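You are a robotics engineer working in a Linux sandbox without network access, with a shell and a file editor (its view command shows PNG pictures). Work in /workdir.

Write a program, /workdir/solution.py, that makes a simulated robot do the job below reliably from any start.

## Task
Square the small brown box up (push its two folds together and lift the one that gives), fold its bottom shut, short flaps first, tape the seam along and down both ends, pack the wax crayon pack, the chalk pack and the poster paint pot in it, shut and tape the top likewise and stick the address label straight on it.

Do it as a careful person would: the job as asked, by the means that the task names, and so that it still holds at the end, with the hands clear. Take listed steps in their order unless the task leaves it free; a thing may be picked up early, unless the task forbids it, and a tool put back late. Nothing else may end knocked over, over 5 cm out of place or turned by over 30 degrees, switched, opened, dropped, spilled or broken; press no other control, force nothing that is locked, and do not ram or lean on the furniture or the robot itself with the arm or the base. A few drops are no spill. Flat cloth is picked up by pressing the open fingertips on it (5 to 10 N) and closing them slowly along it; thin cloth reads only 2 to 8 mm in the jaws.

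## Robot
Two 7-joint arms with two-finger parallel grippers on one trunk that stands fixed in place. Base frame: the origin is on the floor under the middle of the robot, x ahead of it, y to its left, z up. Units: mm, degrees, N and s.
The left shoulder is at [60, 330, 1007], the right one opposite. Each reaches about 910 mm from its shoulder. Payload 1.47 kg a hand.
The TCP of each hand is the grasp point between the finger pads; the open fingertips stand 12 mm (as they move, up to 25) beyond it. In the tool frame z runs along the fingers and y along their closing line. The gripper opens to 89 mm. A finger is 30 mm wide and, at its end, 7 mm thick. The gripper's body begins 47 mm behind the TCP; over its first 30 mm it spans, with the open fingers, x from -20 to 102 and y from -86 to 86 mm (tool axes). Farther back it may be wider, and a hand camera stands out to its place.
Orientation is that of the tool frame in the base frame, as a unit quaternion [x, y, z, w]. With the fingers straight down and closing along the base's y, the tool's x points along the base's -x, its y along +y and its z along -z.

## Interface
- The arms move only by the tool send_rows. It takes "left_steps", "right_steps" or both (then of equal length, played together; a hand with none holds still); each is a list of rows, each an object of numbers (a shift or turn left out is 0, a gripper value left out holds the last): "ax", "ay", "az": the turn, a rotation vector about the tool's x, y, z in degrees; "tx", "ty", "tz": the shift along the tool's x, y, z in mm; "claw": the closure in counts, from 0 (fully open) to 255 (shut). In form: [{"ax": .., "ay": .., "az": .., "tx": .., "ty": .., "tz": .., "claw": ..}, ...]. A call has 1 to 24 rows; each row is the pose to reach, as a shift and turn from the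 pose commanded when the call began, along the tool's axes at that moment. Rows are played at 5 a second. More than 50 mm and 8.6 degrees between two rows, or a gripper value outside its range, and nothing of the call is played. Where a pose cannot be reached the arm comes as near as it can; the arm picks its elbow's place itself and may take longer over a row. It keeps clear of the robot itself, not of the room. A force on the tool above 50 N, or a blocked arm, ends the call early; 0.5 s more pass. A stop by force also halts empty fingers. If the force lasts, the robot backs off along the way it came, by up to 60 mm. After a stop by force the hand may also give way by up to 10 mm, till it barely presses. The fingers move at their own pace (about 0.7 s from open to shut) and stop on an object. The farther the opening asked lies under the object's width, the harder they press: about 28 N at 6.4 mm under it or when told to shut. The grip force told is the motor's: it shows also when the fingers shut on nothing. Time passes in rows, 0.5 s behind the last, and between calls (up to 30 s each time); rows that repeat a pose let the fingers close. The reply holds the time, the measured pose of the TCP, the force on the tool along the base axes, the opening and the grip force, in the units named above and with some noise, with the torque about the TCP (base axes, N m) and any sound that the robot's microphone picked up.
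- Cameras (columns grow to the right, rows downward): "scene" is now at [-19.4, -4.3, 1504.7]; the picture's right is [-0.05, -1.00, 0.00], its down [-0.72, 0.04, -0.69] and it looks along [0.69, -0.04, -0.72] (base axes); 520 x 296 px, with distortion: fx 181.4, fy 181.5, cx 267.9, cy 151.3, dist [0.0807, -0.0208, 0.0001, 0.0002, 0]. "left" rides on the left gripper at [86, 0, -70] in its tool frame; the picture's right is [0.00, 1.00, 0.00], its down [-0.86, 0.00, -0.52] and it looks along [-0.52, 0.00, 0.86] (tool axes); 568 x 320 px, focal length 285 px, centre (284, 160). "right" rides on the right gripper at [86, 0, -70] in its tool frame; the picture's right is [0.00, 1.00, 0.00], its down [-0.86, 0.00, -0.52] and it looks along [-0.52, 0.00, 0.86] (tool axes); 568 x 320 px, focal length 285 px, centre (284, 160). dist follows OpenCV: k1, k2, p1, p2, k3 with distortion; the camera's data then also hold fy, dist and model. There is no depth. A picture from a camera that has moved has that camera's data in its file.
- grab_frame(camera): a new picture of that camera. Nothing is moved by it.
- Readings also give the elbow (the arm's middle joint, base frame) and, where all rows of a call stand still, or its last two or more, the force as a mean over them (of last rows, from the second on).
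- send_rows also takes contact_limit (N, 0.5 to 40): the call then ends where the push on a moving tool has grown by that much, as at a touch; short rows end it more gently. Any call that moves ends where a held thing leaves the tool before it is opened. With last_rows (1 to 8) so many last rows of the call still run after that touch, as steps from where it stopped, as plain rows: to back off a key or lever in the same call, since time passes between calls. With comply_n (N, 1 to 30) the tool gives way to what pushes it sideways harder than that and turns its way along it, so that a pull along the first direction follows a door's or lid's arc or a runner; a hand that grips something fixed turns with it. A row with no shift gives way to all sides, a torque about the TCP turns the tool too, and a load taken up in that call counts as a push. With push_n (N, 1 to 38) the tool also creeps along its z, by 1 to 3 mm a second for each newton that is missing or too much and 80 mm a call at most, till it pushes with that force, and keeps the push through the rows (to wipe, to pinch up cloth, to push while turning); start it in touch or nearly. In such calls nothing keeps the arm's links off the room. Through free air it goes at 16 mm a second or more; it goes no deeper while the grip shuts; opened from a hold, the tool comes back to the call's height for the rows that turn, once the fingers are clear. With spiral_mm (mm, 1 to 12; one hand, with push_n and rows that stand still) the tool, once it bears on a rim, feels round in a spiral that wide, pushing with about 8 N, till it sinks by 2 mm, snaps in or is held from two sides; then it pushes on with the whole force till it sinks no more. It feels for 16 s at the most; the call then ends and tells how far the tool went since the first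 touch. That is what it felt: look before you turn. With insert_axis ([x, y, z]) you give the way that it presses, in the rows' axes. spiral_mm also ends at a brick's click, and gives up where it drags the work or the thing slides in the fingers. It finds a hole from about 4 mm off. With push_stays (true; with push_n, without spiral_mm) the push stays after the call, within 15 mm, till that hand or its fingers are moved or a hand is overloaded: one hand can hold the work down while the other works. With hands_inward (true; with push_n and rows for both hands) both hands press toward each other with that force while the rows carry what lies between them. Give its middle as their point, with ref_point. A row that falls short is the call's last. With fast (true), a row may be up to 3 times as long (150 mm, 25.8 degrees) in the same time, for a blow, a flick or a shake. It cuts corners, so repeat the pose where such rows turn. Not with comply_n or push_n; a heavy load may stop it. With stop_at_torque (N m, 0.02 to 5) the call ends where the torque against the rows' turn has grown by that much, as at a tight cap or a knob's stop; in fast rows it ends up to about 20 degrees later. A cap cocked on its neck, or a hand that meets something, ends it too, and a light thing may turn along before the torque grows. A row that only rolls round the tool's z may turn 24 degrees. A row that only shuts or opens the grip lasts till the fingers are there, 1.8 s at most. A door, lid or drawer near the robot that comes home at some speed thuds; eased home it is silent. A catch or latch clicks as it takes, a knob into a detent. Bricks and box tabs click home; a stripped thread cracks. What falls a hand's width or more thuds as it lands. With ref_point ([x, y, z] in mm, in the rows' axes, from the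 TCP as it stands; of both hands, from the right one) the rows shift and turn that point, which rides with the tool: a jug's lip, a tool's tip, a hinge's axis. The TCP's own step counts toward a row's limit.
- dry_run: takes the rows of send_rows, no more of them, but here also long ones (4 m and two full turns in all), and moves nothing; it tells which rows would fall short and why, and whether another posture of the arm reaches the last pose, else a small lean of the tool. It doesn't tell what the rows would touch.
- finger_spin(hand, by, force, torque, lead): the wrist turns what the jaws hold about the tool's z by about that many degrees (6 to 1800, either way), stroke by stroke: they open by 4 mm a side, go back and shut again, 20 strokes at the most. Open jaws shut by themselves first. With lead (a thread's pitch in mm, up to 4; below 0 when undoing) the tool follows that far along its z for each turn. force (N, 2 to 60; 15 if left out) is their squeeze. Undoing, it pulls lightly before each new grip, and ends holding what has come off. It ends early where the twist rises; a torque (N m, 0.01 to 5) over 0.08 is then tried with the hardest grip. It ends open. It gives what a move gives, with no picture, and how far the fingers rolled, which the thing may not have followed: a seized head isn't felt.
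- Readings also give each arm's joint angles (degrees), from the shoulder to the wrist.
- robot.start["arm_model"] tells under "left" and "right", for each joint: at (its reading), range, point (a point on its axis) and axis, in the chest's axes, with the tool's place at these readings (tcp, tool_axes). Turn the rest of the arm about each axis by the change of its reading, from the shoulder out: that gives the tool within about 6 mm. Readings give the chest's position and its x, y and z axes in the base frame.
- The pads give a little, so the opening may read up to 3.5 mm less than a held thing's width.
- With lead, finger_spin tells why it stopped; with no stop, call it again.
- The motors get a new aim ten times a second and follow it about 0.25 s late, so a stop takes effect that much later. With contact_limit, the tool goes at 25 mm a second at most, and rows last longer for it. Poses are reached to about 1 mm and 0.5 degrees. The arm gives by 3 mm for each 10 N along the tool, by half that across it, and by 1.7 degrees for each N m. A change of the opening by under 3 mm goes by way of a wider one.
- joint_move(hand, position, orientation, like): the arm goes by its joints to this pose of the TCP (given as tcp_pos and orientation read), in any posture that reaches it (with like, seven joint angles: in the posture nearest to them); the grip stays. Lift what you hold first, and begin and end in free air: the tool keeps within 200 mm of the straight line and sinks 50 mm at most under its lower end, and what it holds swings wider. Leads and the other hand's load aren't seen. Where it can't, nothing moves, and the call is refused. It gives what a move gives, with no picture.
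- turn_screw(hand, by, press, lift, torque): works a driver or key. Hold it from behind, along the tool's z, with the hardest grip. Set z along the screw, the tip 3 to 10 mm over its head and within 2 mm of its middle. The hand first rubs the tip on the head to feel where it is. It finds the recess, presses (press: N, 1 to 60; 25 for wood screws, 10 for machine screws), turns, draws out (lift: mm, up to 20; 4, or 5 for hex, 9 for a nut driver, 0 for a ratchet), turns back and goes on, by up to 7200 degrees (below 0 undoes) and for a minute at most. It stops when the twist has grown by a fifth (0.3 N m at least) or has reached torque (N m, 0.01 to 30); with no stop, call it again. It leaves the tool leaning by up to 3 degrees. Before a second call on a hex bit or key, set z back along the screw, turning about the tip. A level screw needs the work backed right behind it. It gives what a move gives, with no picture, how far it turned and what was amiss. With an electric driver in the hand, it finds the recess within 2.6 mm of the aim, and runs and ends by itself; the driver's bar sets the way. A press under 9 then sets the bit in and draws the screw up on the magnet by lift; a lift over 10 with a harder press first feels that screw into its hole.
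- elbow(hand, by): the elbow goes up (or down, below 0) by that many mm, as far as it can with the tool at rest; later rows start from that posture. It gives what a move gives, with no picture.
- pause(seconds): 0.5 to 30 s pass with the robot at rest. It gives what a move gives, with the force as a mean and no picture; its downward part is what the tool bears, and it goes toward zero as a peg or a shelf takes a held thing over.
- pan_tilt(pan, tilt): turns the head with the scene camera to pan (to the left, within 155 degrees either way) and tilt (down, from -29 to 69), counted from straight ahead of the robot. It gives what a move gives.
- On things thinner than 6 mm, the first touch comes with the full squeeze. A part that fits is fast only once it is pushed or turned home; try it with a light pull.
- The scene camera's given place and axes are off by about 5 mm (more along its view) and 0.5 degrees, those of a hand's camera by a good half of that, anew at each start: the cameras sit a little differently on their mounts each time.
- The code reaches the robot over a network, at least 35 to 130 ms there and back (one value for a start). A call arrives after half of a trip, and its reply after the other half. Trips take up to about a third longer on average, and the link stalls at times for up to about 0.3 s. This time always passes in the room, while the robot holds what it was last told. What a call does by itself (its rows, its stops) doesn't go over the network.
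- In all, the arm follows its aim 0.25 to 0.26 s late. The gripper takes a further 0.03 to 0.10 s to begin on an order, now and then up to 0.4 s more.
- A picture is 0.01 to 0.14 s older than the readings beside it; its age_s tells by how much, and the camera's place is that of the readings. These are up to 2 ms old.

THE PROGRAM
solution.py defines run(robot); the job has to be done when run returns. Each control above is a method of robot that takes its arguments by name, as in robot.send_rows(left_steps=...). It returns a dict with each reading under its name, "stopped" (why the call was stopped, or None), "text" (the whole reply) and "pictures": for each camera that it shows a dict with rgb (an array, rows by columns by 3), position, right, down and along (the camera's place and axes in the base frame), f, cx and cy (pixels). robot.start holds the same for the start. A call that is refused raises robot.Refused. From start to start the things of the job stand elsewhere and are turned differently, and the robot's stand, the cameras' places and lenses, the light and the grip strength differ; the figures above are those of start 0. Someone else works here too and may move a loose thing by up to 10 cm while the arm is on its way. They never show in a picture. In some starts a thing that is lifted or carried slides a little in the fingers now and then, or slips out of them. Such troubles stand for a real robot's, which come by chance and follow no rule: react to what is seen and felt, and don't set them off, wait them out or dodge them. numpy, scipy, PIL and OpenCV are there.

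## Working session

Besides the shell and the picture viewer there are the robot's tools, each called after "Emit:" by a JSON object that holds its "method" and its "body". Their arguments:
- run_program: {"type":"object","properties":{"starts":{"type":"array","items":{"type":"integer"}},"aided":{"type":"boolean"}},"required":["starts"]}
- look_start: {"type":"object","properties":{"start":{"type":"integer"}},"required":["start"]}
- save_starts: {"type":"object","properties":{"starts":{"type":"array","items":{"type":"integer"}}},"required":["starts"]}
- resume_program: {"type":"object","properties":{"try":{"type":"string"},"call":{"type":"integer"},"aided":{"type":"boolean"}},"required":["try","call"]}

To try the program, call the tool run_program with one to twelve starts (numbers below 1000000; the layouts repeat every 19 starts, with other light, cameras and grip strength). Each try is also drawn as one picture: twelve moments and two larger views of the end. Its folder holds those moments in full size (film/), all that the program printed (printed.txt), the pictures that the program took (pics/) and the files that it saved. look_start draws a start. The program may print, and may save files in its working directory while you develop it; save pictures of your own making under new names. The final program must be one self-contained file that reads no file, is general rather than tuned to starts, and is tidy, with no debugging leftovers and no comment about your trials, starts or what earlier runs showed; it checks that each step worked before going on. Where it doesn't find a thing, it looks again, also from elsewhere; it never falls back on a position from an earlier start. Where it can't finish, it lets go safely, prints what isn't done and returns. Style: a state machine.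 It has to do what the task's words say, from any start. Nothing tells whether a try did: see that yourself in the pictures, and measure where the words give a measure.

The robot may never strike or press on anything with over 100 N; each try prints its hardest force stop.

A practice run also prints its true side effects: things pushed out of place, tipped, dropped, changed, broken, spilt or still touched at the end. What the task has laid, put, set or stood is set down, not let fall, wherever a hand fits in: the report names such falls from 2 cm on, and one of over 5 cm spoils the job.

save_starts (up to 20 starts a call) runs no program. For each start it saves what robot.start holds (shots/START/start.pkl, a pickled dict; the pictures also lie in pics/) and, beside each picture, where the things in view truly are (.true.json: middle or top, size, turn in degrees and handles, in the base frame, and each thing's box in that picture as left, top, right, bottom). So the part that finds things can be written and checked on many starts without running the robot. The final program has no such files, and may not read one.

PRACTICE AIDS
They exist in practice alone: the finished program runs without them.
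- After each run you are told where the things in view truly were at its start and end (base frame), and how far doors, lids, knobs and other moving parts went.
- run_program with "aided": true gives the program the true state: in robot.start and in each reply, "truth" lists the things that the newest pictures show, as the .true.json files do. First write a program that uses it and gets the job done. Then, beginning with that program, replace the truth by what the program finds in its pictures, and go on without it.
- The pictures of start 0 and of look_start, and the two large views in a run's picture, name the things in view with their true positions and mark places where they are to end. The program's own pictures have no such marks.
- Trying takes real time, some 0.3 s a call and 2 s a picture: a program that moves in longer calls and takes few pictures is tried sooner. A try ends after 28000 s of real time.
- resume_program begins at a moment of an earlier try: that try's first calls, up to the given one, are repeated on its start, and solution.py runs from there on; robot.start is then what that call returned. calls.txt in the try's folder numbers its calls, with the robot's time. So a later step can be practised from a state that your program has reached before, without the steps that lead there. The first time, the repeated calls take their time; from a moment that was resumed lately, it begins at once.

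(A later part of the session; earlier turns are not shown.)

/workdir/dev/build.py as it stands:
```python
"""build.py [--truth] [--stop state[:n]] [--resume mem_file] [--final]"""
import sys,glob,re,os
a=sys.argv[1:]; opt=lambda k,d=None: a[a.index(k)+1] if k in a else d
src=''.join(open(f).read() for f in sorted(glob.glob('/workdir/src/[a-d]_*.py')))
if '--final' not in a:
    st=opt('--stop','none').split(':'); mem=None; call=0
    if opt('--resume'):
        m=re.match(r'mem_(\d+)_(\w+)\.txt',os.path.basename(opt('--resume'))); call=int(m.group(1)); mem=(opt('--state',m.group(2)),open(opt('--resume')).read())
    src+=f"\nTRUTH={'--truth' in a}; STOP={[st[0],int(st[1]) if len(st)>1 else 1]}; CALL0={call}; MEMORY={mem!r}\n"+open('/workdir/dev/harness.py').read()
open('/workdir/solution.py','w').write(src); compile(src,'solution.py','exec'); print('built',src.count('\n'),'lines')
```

```bash
cd /workdir && ls && wc -l src/*.py dev/harness.py dev/build.py dev/mock.py && cat src/a_geometry.py
```

```text
all_scene.png
dev
m.png
m2.png
pics
runs
shots
solution.py
src
start0
  300 src/a_geometry.py
  140 src/b_arms.py
    4 src/c_vision.py
  603 src/d_job.py
  101 dev/harness.py
   10 dev/build.py
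   77 dev/mock.py
 1235 total
"""Square up, tape, fill, shut and label a small cardboard box with two arms.

The job is a state machine (class Job). Arms moves the hands, Eyes finds the things in the
pictures of the two hand cameras. Units: mm, degrees and N, in the robot's base frame.
"""
import functools
import itertools
import re
from dataclasses import dataclass, field, replace
from typing import NamedTuple

import cv2
import numpy as np
from scipy.optimize import least_squares
from scipy.spatial.transform import Rotation

HANDS = ("left", "right")
X, Y, Z = np.eye(3)


class Trouble(Exception):
    """A step did not work out."""


def need(condition, complaint):
    if not condition:
        raise Trouble(complaint)


# ---------------------------------------------------------------- geometry

def sin(angle):
    return np.sin(np.radians(angle))


def cos(angle):
    return np.cos(np.radians(angle))


def wrap(angle, period=360.0):
    return (angle + period / 2) % period - period / 2


def norm(vector):
    return float(np.linalg.norm(vector))


def unit(vector):
    return np.asarray(vector, float) / norm(vector)


def heading(angle):
    return np.array([cos(angle), sin(angle), 0.0])


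def bearing(vector):
    return float(np.degrees(np.arctan2(vector[1], vector[0])))


def at_height(point, z):
    return np.array([point[0], point[1], z], float)


def turn(axis, angle):
    return Rotation.from_rotvec(unit(axis) * np.radians(angle)).as_matrix()


def frame(z, x):
    """Tool axes: fingers along z, the camera's side as near to x as can be."""
    z = unit(z)
    x = unit(x - z * (x @ z))
    return np.column_stack([x, np.cross(z, x), z])


def upright(angle, tilt=0.0):
    """Fingers down, the camera toward the heading, the fingers tilted that way too."""
    return frame(-Z, heading(angle)) @ turn(Y, tilt)


class Pose(NamedTuple):
    p: np.ndarray
    R: np.ndarray

    def shifted(self, shift):
        return Pose(self.p + shift, self.R)

    def backed(self, distance):
        return self.shifted(-distance * self.R[:, 2])

    def at_height(self, z):
        return Pose(at_height(self.p, z), self.R)

    def turn_to(self, other):
        return Rotation.from_matrix(self.R.T @ other.R).as_rotvec(degrees=True)

    def toward(self, other, share):
        part = Rotation.from_rotvec(share * self.turn_to(other), degrees=True).as_matrix()
        return Pose(self.p + share * (other.p - self.p), self.R @ part)


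# ---------------------------------------------------------------- the robot's shape

FULL_OPENING = 89.0
SHOULDERS = {"left": np.array([60.0, 330.0, 1007.0]), "right": np.array([60.0, -330.0, 1007.0])}
EASY_SPAN = 622.0
CAMERA_PLACE = np.array([86.0, 0.0, -70.0])
CAMERA_AXES = np.column_stack([Y, unit([-0.856, 0, -0.517]), unit([-0.517, 0, 0.856])])


def span(hand, pose):
    """The shortest distance from shoulder to wrist centre with which the arm gets to the pose."""
    offset = pose.backed(247).p - SHOULDERS[hand]
    along = offset @ pose.R[:, 2]
    return float(np.hypot(np.sqrt(offset @ offset - along ** 2) - 76, along))


def finger_length(opening):
    """How far the fingertips stand beyond the TCP."""
    return float(np.sqrt(57 ** 2 - (opening / 2 - 7) ** 2) - 30.6)


def hand_blocks(opening):
    """The hand as blocks in its tool frame, each given by two opposite corners."""
    tip, half = finger_length(opening), opening / 2
    knuckle = np.interp(opening, [0, 53, FULL_OPENING], [52, 75, 88])
    finger = np.array([[(-15, half, tip - 44), (15, half + 6.5, tip)],
                       [(-10, half + 6.5, tip - 46), (10, half + 13, tip - 10)],
                       [(-14, half + 8, tip - 62), (14, (half + 18 + knuckle) / 2, tip - 46)],
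                       [(-14, 10, tip - 88), (14, knuckle, tip - 62)]])
    rest = np.array([[(-22, -52, -100), (32, 52, -47)], [(-55, -20, -120), (-22, 20, -82)],
                     [(75, -22, -98), (112, 22, -66)], [(-44, -48, -300), (44, 48, -100)]])
    return np.concatenate([finger, finger * [1, -1, 1], rest])


@functools.cache
def hand_points(opening):
    """Points all over the hand, in its tool frame."""
    points = []
    for low, high in hand_blocks(opening):
        counts = np.minimum(np.abs(high - low) // 14 + 2, 7).astype(int)
        points += itertools.product(*map(np.linspace, low, high, counts))
    return np.array(points)


def fingertips_at(point, R, opening=0.0):
    """The pose with the middle between the fingertips at the point."""
    return Pose(np.asarray(point, float), R).backed(finger_length(opening))


def touching(point, R, direction):
    """The pose in which the shut fingertips, pushing along the direction, meet a face at the point."""
    x, y, z = np.abs(R.T @ direction)
    lead = max(15 * x + 6.5 * y, 10 * x + 13 * y - 10 * z)
    return fingertips_at(point - lead * direction, R)


def looking(eye, target, angle):
    """The pose in which the hand's camera, on the hand's side toward the heading, faces a target."""
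    along = unit(np.subtract(target, eye))
    right = heading(angle - 90)
    right = unit(right - along * (right @ along))
    R = np.column_stack([right, np.cross(along, right), along]) @ CAMERA_AXES.T
    return Pose(eye - R @ CAMERA_PLACE, R)


def within_reach(hand, pose):
    """The pose, drawn toward the shoulder as far as the arm needs."""
    inward = unit(at_height(SHOULDERS[hand] - pose.p, 0))
    return next(nearer for nearer in (pose.shifted(step * inward) for step in range(0, 900, 5))
                if span(hand, nearer) < EASY_SPAN)


def view_from_above(hand, target, height, angle):
    """A view of the target from that far above it, as nearly straight down as the arm can."""
    inward = unit(at_height(SHOULDERS[hand] - target, 0))
    views = (looking(target + height * Z + step * inward, target, angle) for step in range(0, 900, 15))
    return next(view for view in views if span(hand, view) < EASY_SPAN)


# ---------------------------------------------------------------- the things

CARD = 3.5                              # thickness of the cardboard
FLAP = 76.0                             # from a flap's crease to its edge
HALF_LENGTH, HALF_WIDTH = 111.75, 76.75  # from the box's middle to the middles of its walls
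TUBE = 253.0                            # from flap edge to flap edge
SHUT_HEIGHT = 105.0                     # of the box with both sides shut
FLOOR = 8.0                             # thickness of the shut bottom
MAT = 2.0                               # thickness of the mat
CRAYONS, CHALK, POT = "wax crayon pack", "chalk pack", "poster paint pot"
LABEL, FEEDER = "address label", "label feeder"
SIZES = {CRAYONS: (95, 55, 22), CHALK: (86, 48, 36), POT: (48, 48, 56),
         LABEL: (164, 70, 0), FEEDER: (118, 120, 75)}


@dataclass
class Thing:
    """A block on the table: the middle of its foot, the heading of its length, its size."""
    name: str
    foot: np.ndarray
    angle: float
    size: tuple

    @property
    def round(self):
        return self.name in (POT, "tape roll")

    @property
    def top(self):
        return self.foot + self.size[2] * Z

    def distance(self, points):
        half = np.array(self.size) / 2
        outside = np.abs((points - self.foot - half[2] * Z) @ turn(Z, self.angle)) - half
        if self.round:
            outside[:, :2] = [[0, -np.inf]] + (np.hypot(*(outside + half)[:, :2].T) - half[0])[:, None]
        gaps = np.linalg.norm(np.maximum(outside, 0), axis=1) + np.minimum(outside.max(axis=1), 0)
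        return float(gaps.min())


@dataclass
class Tube:
    """The box on its side: its left fold, the heading of its folds, and how far it is opened."""
    fold: np.ndarray
    angle: float
    opened: float = 2.0

    @property
    def right(self):
        return heading(self.angle - 90)

    @property
    def middle(self):
        return self.fold + 187 * self.right


@dataclass
class Box:
    """The standing box. Its seam runs along `along`, from the far end to the near end.

    The upper flaps are "far" and "near" (short), "left" and "right" (long); 90 degrees is shut.
    """
    foot: np.ndarray
    angle: float
    bottom_up: bool
    shear: float = 0.0
    flaps: dict = field(default_factory=lambda: dict.fromkeys(("far", "near", "left", "right"), 0.0))

    @property
    def along(self):
        return heading(self.angle + 90)

    @property
    def across(self):
        return heading(self.angle)

    @property
    def height(self):
        return SHUT_HEIGHT + (74 if self.bottom_up else 0)

    def point(self, along=0.0, across=0.0, up=0.0):
        """A point given from the middle of the shut upper face."""
        return self.foot + along * self.along + across * self.across + (self.height + up) * Z

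    def crease(self, flap, offset=0.0):
        """A point on the flap's crease, and the level direction in which the flap shuts."""
        if flap in ("far", "near"):
            side = 1 if flap == "near" else -1
            shift = offset * heading(self.angle + self.shear)
            return self.point(side * HALF_LENGTH, 0, -6) + shift, -side * self.along
        side = 1 if flap == "left" else -1
        return self.point(offset, side * HALF_WIDTH * cos(self.shear), -2), -side * self.across

    def on_flap(self, flap, folded, radius, offset=0.0):
        """A point on the flap's outer face, and the directions out along the flap and into it."""
        crease, inward = self.crease(flap, offset)
        out = inward * sin(folded) + Z * cos(folded)
        into = inward * cos(folded) - Z * sin(folded)
        return crease + radius * out - CARD / 2 * into, out, into

    def leaning(self, along, across, camera):
        """Fingers down, the wrist leaning by these angles, the camera toward a direction."""
        lean = np.tan(np.radians([along, across]))
        return frame(-Z - lean[0] * self.along - lean[1] * self.across, camera)

    def block(self):
        return Thing("box", self.foot, self.angle + 90, (245, 185, self.height + FLAP))


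@dataclass
class Gun:
    """The tape gun on its side: its roller's middle and the heading from handle to roller."""
    roller: np.ndarray
    angle: float

    def point(self, ahead, aside, up=0.0):
        return self.roller + turn(Z, self.angle) @ [ahead, aside, up]

    def blocks(self):
        return [Thing("tape roll", self.point(-104, 59, -29), self.angle, (108, 108, 60)),
                Thing("gun", self.point(-135, 20, -29), self.angle, (310, 70, 50))]
```

```bash
cd /workdir && cat src/b_arms.py src/c_vision.py dev/harness.py dev/build.py
```

```text
# ---------------------------------------------------------------- moving

class Arms:
    """Moves the hands through poses of the base frame and keeps the newest readings."""

    ROWS = 24

    def __init__(self, robot):
        self.robot = robot
        self.readings = dict(robot.start)
        self.aim = {hand: self.pose(hand) for hand in HANDS}
        self.carrying = set()
        self.heard = []

    def call(self, control, **arguments):
        try:
            reply = getattr(self.robot, control)(**arguments)
        except self.robot.Refused as refusal:
            raise Trouble(f"{control} was refused: {refusal}") from refusal
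        self.readings.update(reply)
        for sounds in re.findall(r"heard: (.*)", reply.get("text", "")):
            self.heard += re.findall(r"\w+", sounds)
        return reply

    def pose(self, hand):
        R = Rotation.from_quat(self.readings[hand + "_orientation"]).as_matrix()
        return Pose(np.array(self.readings[hand + "_tcp_pos"], float), R)

    def force(self, hand):
        return np.array(self.readings[hand + "_contact_force"], float)

    def opening(self, hand):
        return float(self.readings[hand + "_gripper_width"])

    def picture(self, hand):
        return self.call("grab_frame", camera=hand)["pictures"][hand]

    def rest(self, seconds=0.5):
        self.call("pause", seconds=seconds)

    def move(self, left=None, right=None, openings=None, step=40.0, swing=7.5, gently=False,
             touch=None, loaded=False):
        """Go straight through the poses (one or a list for each hand); True if a touch ended it.

        openings gives a hand one opening, or one for each of its poses. A loaded move goes on
        from the pose last aimed at, and so keeps the push that the hand has.
        """
        goals = {hand: [poses] if isinstance(poses, Pose) else list(poses)
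                 for hand, poses in zip(HANDS, (left, right)) if poses is not None}
        if not loaded:
            self.aim.update({hand: self.pose(hand) for hand in goals})
        stages = []
        for i in range(max(map(len, goals.values()))):
            stage = {}
            for hand, poses in goals.items():
                wanted = np.atleast_1d((openings or {}).get(hand, np.nan))
                stage[hand] = poses[min(i, len(poses) - 1)], wanted[min(i, len(wanted) - 1)]
            stages.append(stage)
        options = {"contact_limit": touch} if touch else {}
        rows, hitches = self.rows_through(stages, step, swing, gently), 0
        while rows:
            reply = self.send(rows[:self.ROWS], **options)
            why = reply["stopped"] or ""
            if not why and "out of reach" not in reply["text"]:
                self.aim.update({hand: pose for hand, (pose, _) in rows[:self.ROWS][-1].items()})
                rows = rows[self.ROWS:]
                continue
            self.aim.update({hand: self.pose(hand) for hand in goals})
            if "as much as" in why:
                return True
            self.excuse(why, reply["text"], hitches)
            hitches += 1
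            done = int(re.search(r"row (\d+)", why or reply["text"]).group(1))
            rows = self.rows_through(rows[min(done, len(rows) - 1):], step, swing, False)
        return False

    def excuse(self, why, text, hitches):
        """Let a move go on after a stop that did no harm."""
        if not why:
            short = re.search(r"short by ([\d.]+) mm and ([\d.]+) degrees", text)
            need(short and float(short.group(1)) < 12 and float(short.group(2)) < 5 and hitches < 3,
                 "a pose was out of reach")
            return
        need("left the tool" in why and hitches < 3, why.split(";")[0])
        for hand in self.carrying:
            need(f"{hand} hand" not in why or self.opening(hand) > 2, f"the {hand} hand lost its load")

    def rows_through(self, stages, step, swing, gently):
        """Cut the way through the stages into rows."""
        rows, start = [], dict(self.aim)
        for stage in stages:
            length = max(max(norm(pose.p - start[hand].p) / step, norm(start[hand].turn_to(pose)) / swing)
                         for hand, (pose, _) in stage.items())
            count = max(1, int(np.ceil(length * (np.pi / 2 if gently else 1))))
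            for share in np.arange(1, count + 1) / count:
                share = (1 - cos(180 * share)) / 2 if gently else share
                rows.append({hand: (start[hand].toward(pose, share), opening)
                             for hand, (pose, opening) in stage.items()})
            start = {hand: pose for hand, (pose, _) in stage.items()}
        return rows

    def send(self, rows, **options):
        for hand in rows[0]:
            aim, steps = self.aim[hand], []
            for pose, opening in (row[hand] for row in rows):
                values = [*(aim.R.T @ (pose.p - aim.p)), *aim.turn_to(pose)]
                steps.append(dict(zip(("tx", "ty", "tz", "ax", "ay", "az"), map(float, values))))
                if not np.isnan(opening):
                    steps[-1]["claw"] = float(np.clip(255 * (1 - opening / FULL_OPENING), 0, 255))
            options[hand + "_steps"] = steps
        return self.call("send_rows", **options)

    def go(self, hand, poses, opening=np.nan, **options):
        """Move one hand."""
        return self.move(**{hand: poses}, openings={hand: opening}, **options)

    def shift(self, hand, shift, **options):
        return self.go(hand, self.pose(hand).shifted(shift), **options)

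    def grip(self, hand, opening):
        """Set the fingers (0 squeezes) and tell the opening they came to."""
        self.carrying.discard(hand)
        self.go(hand, self.aim[hand], opening, loaded=True)
        return self.opening(hand)

    def press(self, hand, force, rows=8):
        """Push down with this force, and go on pushing till the hand is moved."""
        down = [float(value) for value in -self.aim[hand].R[2]]
        self.send([{hand: (self.aim[hand], np.nan)}] * rows, push_n=force, insert_axis=down, push_stays=True)
        self.aim[hand] = self.pose(hand)

    def swing(self, hand, pose, joints):
        """Go by the joints to a pose in free air, in the posture nearest to these joint angles."""
        reply = self.call("joint_move", hand=hand, position=[float(value) for value in pose.p],
                          orientation=[float(value) for value in Rotation.from_matrix(pose.R).as_quat()],
                          like=list(joints))
        self.aim[hand] = self.pose(hand)
        need(not reply["stopped"] and norm(self.aim[hand].p - pose.p) < 15, f"the {hand} arm was held up")


class Eyes:
    pass


# ================================================================ DEV HARNESS
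import pickle, sys, traceback, time
from numpy import array
np.set_printoptions(precision=1, suppress=True, linewidth=200)
LOG = open("log.txt", "w")
class Dev: calls = CALL0; looks = 0; state = ""; job = None; truth = {}
def log(*a): print(*a, file=LOG, flush=True)
def ints(v): return " ".join("%.0f" % a for a in v)
def where():
    f = sys._getframe()
    while f and not (f.f_code.co_name == Dev.state and "self" in f.f_locals): f = f.f_back
    return f.f_lineno if f else 0
def brief(T):
    o = []
    t = T.get("small brown box")
    if t: o.append(f"box[{ints(t['centre'])}] y{t['yaw']:.0f} t{t['tilt']}")
    for n, t in sorted(T.items()):
        if "now" in t and ("flap" in n and abs(t["now"]) > 2.5 or n.endswith("right wall")): o.append("".join(w[0] for w in n.split()[3:5]) + "=%.0f" % t["now"])
    return " ".join(o)
def things_of(r):
    t = r.get("truth") or []
    if isinstance(t, dict): t = t.get("things", t)
    return {a["name"]: a for a in t}
_call = Arms.call
def call(self, control, **kw):
    try: r = _call(self, control, **kw)
    except Trouble as e: log("REFUSED", e); raise
    Dev.calls += 1
    if control == "grab_frame": return r
    hs = [h for h in HANDS if h + "_steps" in kw or kw.get("hand") == h]
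    extra = [l[:200] for l in r["text"].split("\n") if "heard" in l or "out of reach" in l]
    if r["stopped"]: extra.append("TOUCH" if "as much as" in r["stopped"] else "STOP " + r["stopped"][:120])
    log(Dev.calls, "L%d" % where(), "t%.0f" % r["clock"], *[f"|{h[0]} {ints(self.pose(h).p)} F {ints(self.force(h))} w{self.opening(h):.0f} J {ints(r[h + '_joint angles'])}" for h in hs],
        *[f"|({h[0]} F {ints(self.force(h))})" for h in HANDS if h not in hs and norm(self.force(h)) > 2.5], "|", brief(things_of(r)), *extra)
    return r
Arms.call = call
def keep(arms, hand):
    r = arms.call("grab_frame", camera=hand); p = r["pictures"][hand]; T = things_of(r)
    name = "v%03d_%s_%s" % (Dev.calls, Dev.state, hand[0])
    cv2.imwrite(name + ".png", p["rgb"][:, :, ::-1])
    job = Dev.job
    pickle.dump(dict(cam={k: v for k, v in p.items() if k != "rgb"}, hand=hand, truth=T, line=where(), memory=memory(job),
                     readings={k: v for k, v in arms.readings.items() if k.startswith(HANDS)}), open(name + ".pkl", "wb"))
    log(Dev.calls, "LOOK", name, brief(T))
    return p, T
def memory(job):
    with np.printoptions(precision=4, floatmode="maxprec", threshold=10**6):
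        return repr(dict(job={k: v for k, v in job.__dict__.items() if k not in ("arms", "eyes")},
                         eyes={k: v for k, v in job.eyes.__dict__.items() if k in getattr(job.eyes, "KEEP", ())}, carrying=job.arms.carrying))
class TruthEyes:
    KEEP = ("mat_front",)
    mat_front = 510.0
    def picture(self, arms, hand):
        p, T = keep(arms, hand); return T
    def merged(self, pics):
        T = {}
        for p in pics: T.update(p)
        return T
    def mat_middle(self, pics):
        return at_height(self.tube(pics, None).middle, 732)
    def tube(self, pics, prior):
        T = self.merged(pics); t = T["small brown box"]
        th = [T[n]["now"] for n in ("small brown box right wall", "small brown box left wall") if n in T]
        return Tube(at_height(np.array(t["centre"]) - 112 * heading(t["yaw"]), 732), t["yaw"] + 90, th[0] if th else prior.opened)
    def gun(self, pics, prior):
        t = self.merged(pics)["red tape gun"]
        return Gun(at_height(np.array(t["centre"]) + turn(Z, t["yaw"]) @ [143.5, -50, 0], 759), t["yaw"])
    def thing(self, pics, prior):
        t = self.merged(pics)[prior.name]
        return Thing(prior.name, at_height(t["centre"], 805 if prior.name == LABEL else 730), wrap(t["yaw"] + 90, 180), SIZES[prior.name])
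    def survey(self, pics):
        return self.tube(pics, None), self.gun(pics, None), {n: self.thing(pics, Thing(n, None, 0, 0)) for n in SIZES}
    def box(self, pics, prior):
        T = self.merged(pics); t = T["small brown box"]; a = t["yaw"] + 90; pre = "small brown box "
        th = [T[pre + n]["now"] for n in ("right wall", "left wall") if pre + n in T] + [180 - T[pre + n]["now"] for n in ("back wall",) if pre + n in T]
        s = 1 if prior.bottom_up else -1
        shear = s * (th[0] - 90) if th else prior.shear
        names = dict(near="left", far="right", left="back" if s > 0 else "front", right="front" if s > 0 else "back")
        flaps = {k: T.get(pre + v + (" bottom flap" if s > 0 else " top flap"), {"now": prior.flaps[k]})["now"] for k, v in names.items()}
        box = Box(at_height(np.array(t["centre"]) + s * HALF_WIDTH * heading(a + shear), 732), a, prior.bottom_up, shear, flaps)
        log("   box", ints(box.foot), a, shear, flaps, "tilt", t["tilt"])
        need(abs(t["tilt"] - 90) < 6, "the box does not stand")
        return box
def run(robot):
    job = Dev.job = Job(Arms(robot), TruthEyes() if TRUTH else Eyes())
    state = "survey"
    if MEMORY:
        m = eval(MEMORY[1]); job.__dict__.update(m["job"]); job.eyes.__dict__.update(m["eyes"]); job.arms.carrying = m["carrying"]; state = MEMORY[0]
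    try:
        while state and not (state == STOP[0] and STOP[1] <= 1):
            if state == STOP[0]: STOP[1] -= 1
            Dev.state = state; log("=====", state, Dev.calls)
            open("mem_%03d_%s.txt" % (Dev.calls, state), "w").write(memory(job))
            state = getattr(job, state)()
        print("END", state, Dev.calls)
    except Exception as e:
        tb = traceback.extract_tb(sys.exc_info()[2]); log(traceback.format_exc())
        print("FAIL", Dev.state, "call", Dev.calls, [f.lineno for f in tb if f.name == Dev.state], repr(e)[:200])
        for h in HANDS: keep(job.arms, h)
"""build.py [--truth] [--stop state[:n]] [--resume mem_file] [--final]"""
import sys,glob,re,os
a=sys.argv[1:]; opt=lambda k,d=None: a[a.index(k)+1] if k in a else d
src=''.join(open(f).read() for f in sorted(glob.glob('/workdir/src/[a-d]_*.py')))
if '--final' not in a:
    st=opt('--stop','none').split(':'); mem=None; call=0
    if opt('--resume'):
        m=re.match(r'mem_(\d+)_(\w+)\.txt',os.path.basename(opt('--resume'))); call=int(m.group(1)); mem=(opt('--state',m.group(2)),open(opt('--resume')).read())
    src+=f"\nTRUTH={'--truth' in a}; STOP={[st[0],int(st[1]) if len(st)>1 else 1]}; CALL0={call}; MEMORY={mem!r}\n"+open('/workdir/dev/harness.py').read()
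open('/workdir/solution.py','w').write(src); compile(src,'solution.py','exec'); print('built',src.count('\n'),'lines')
```

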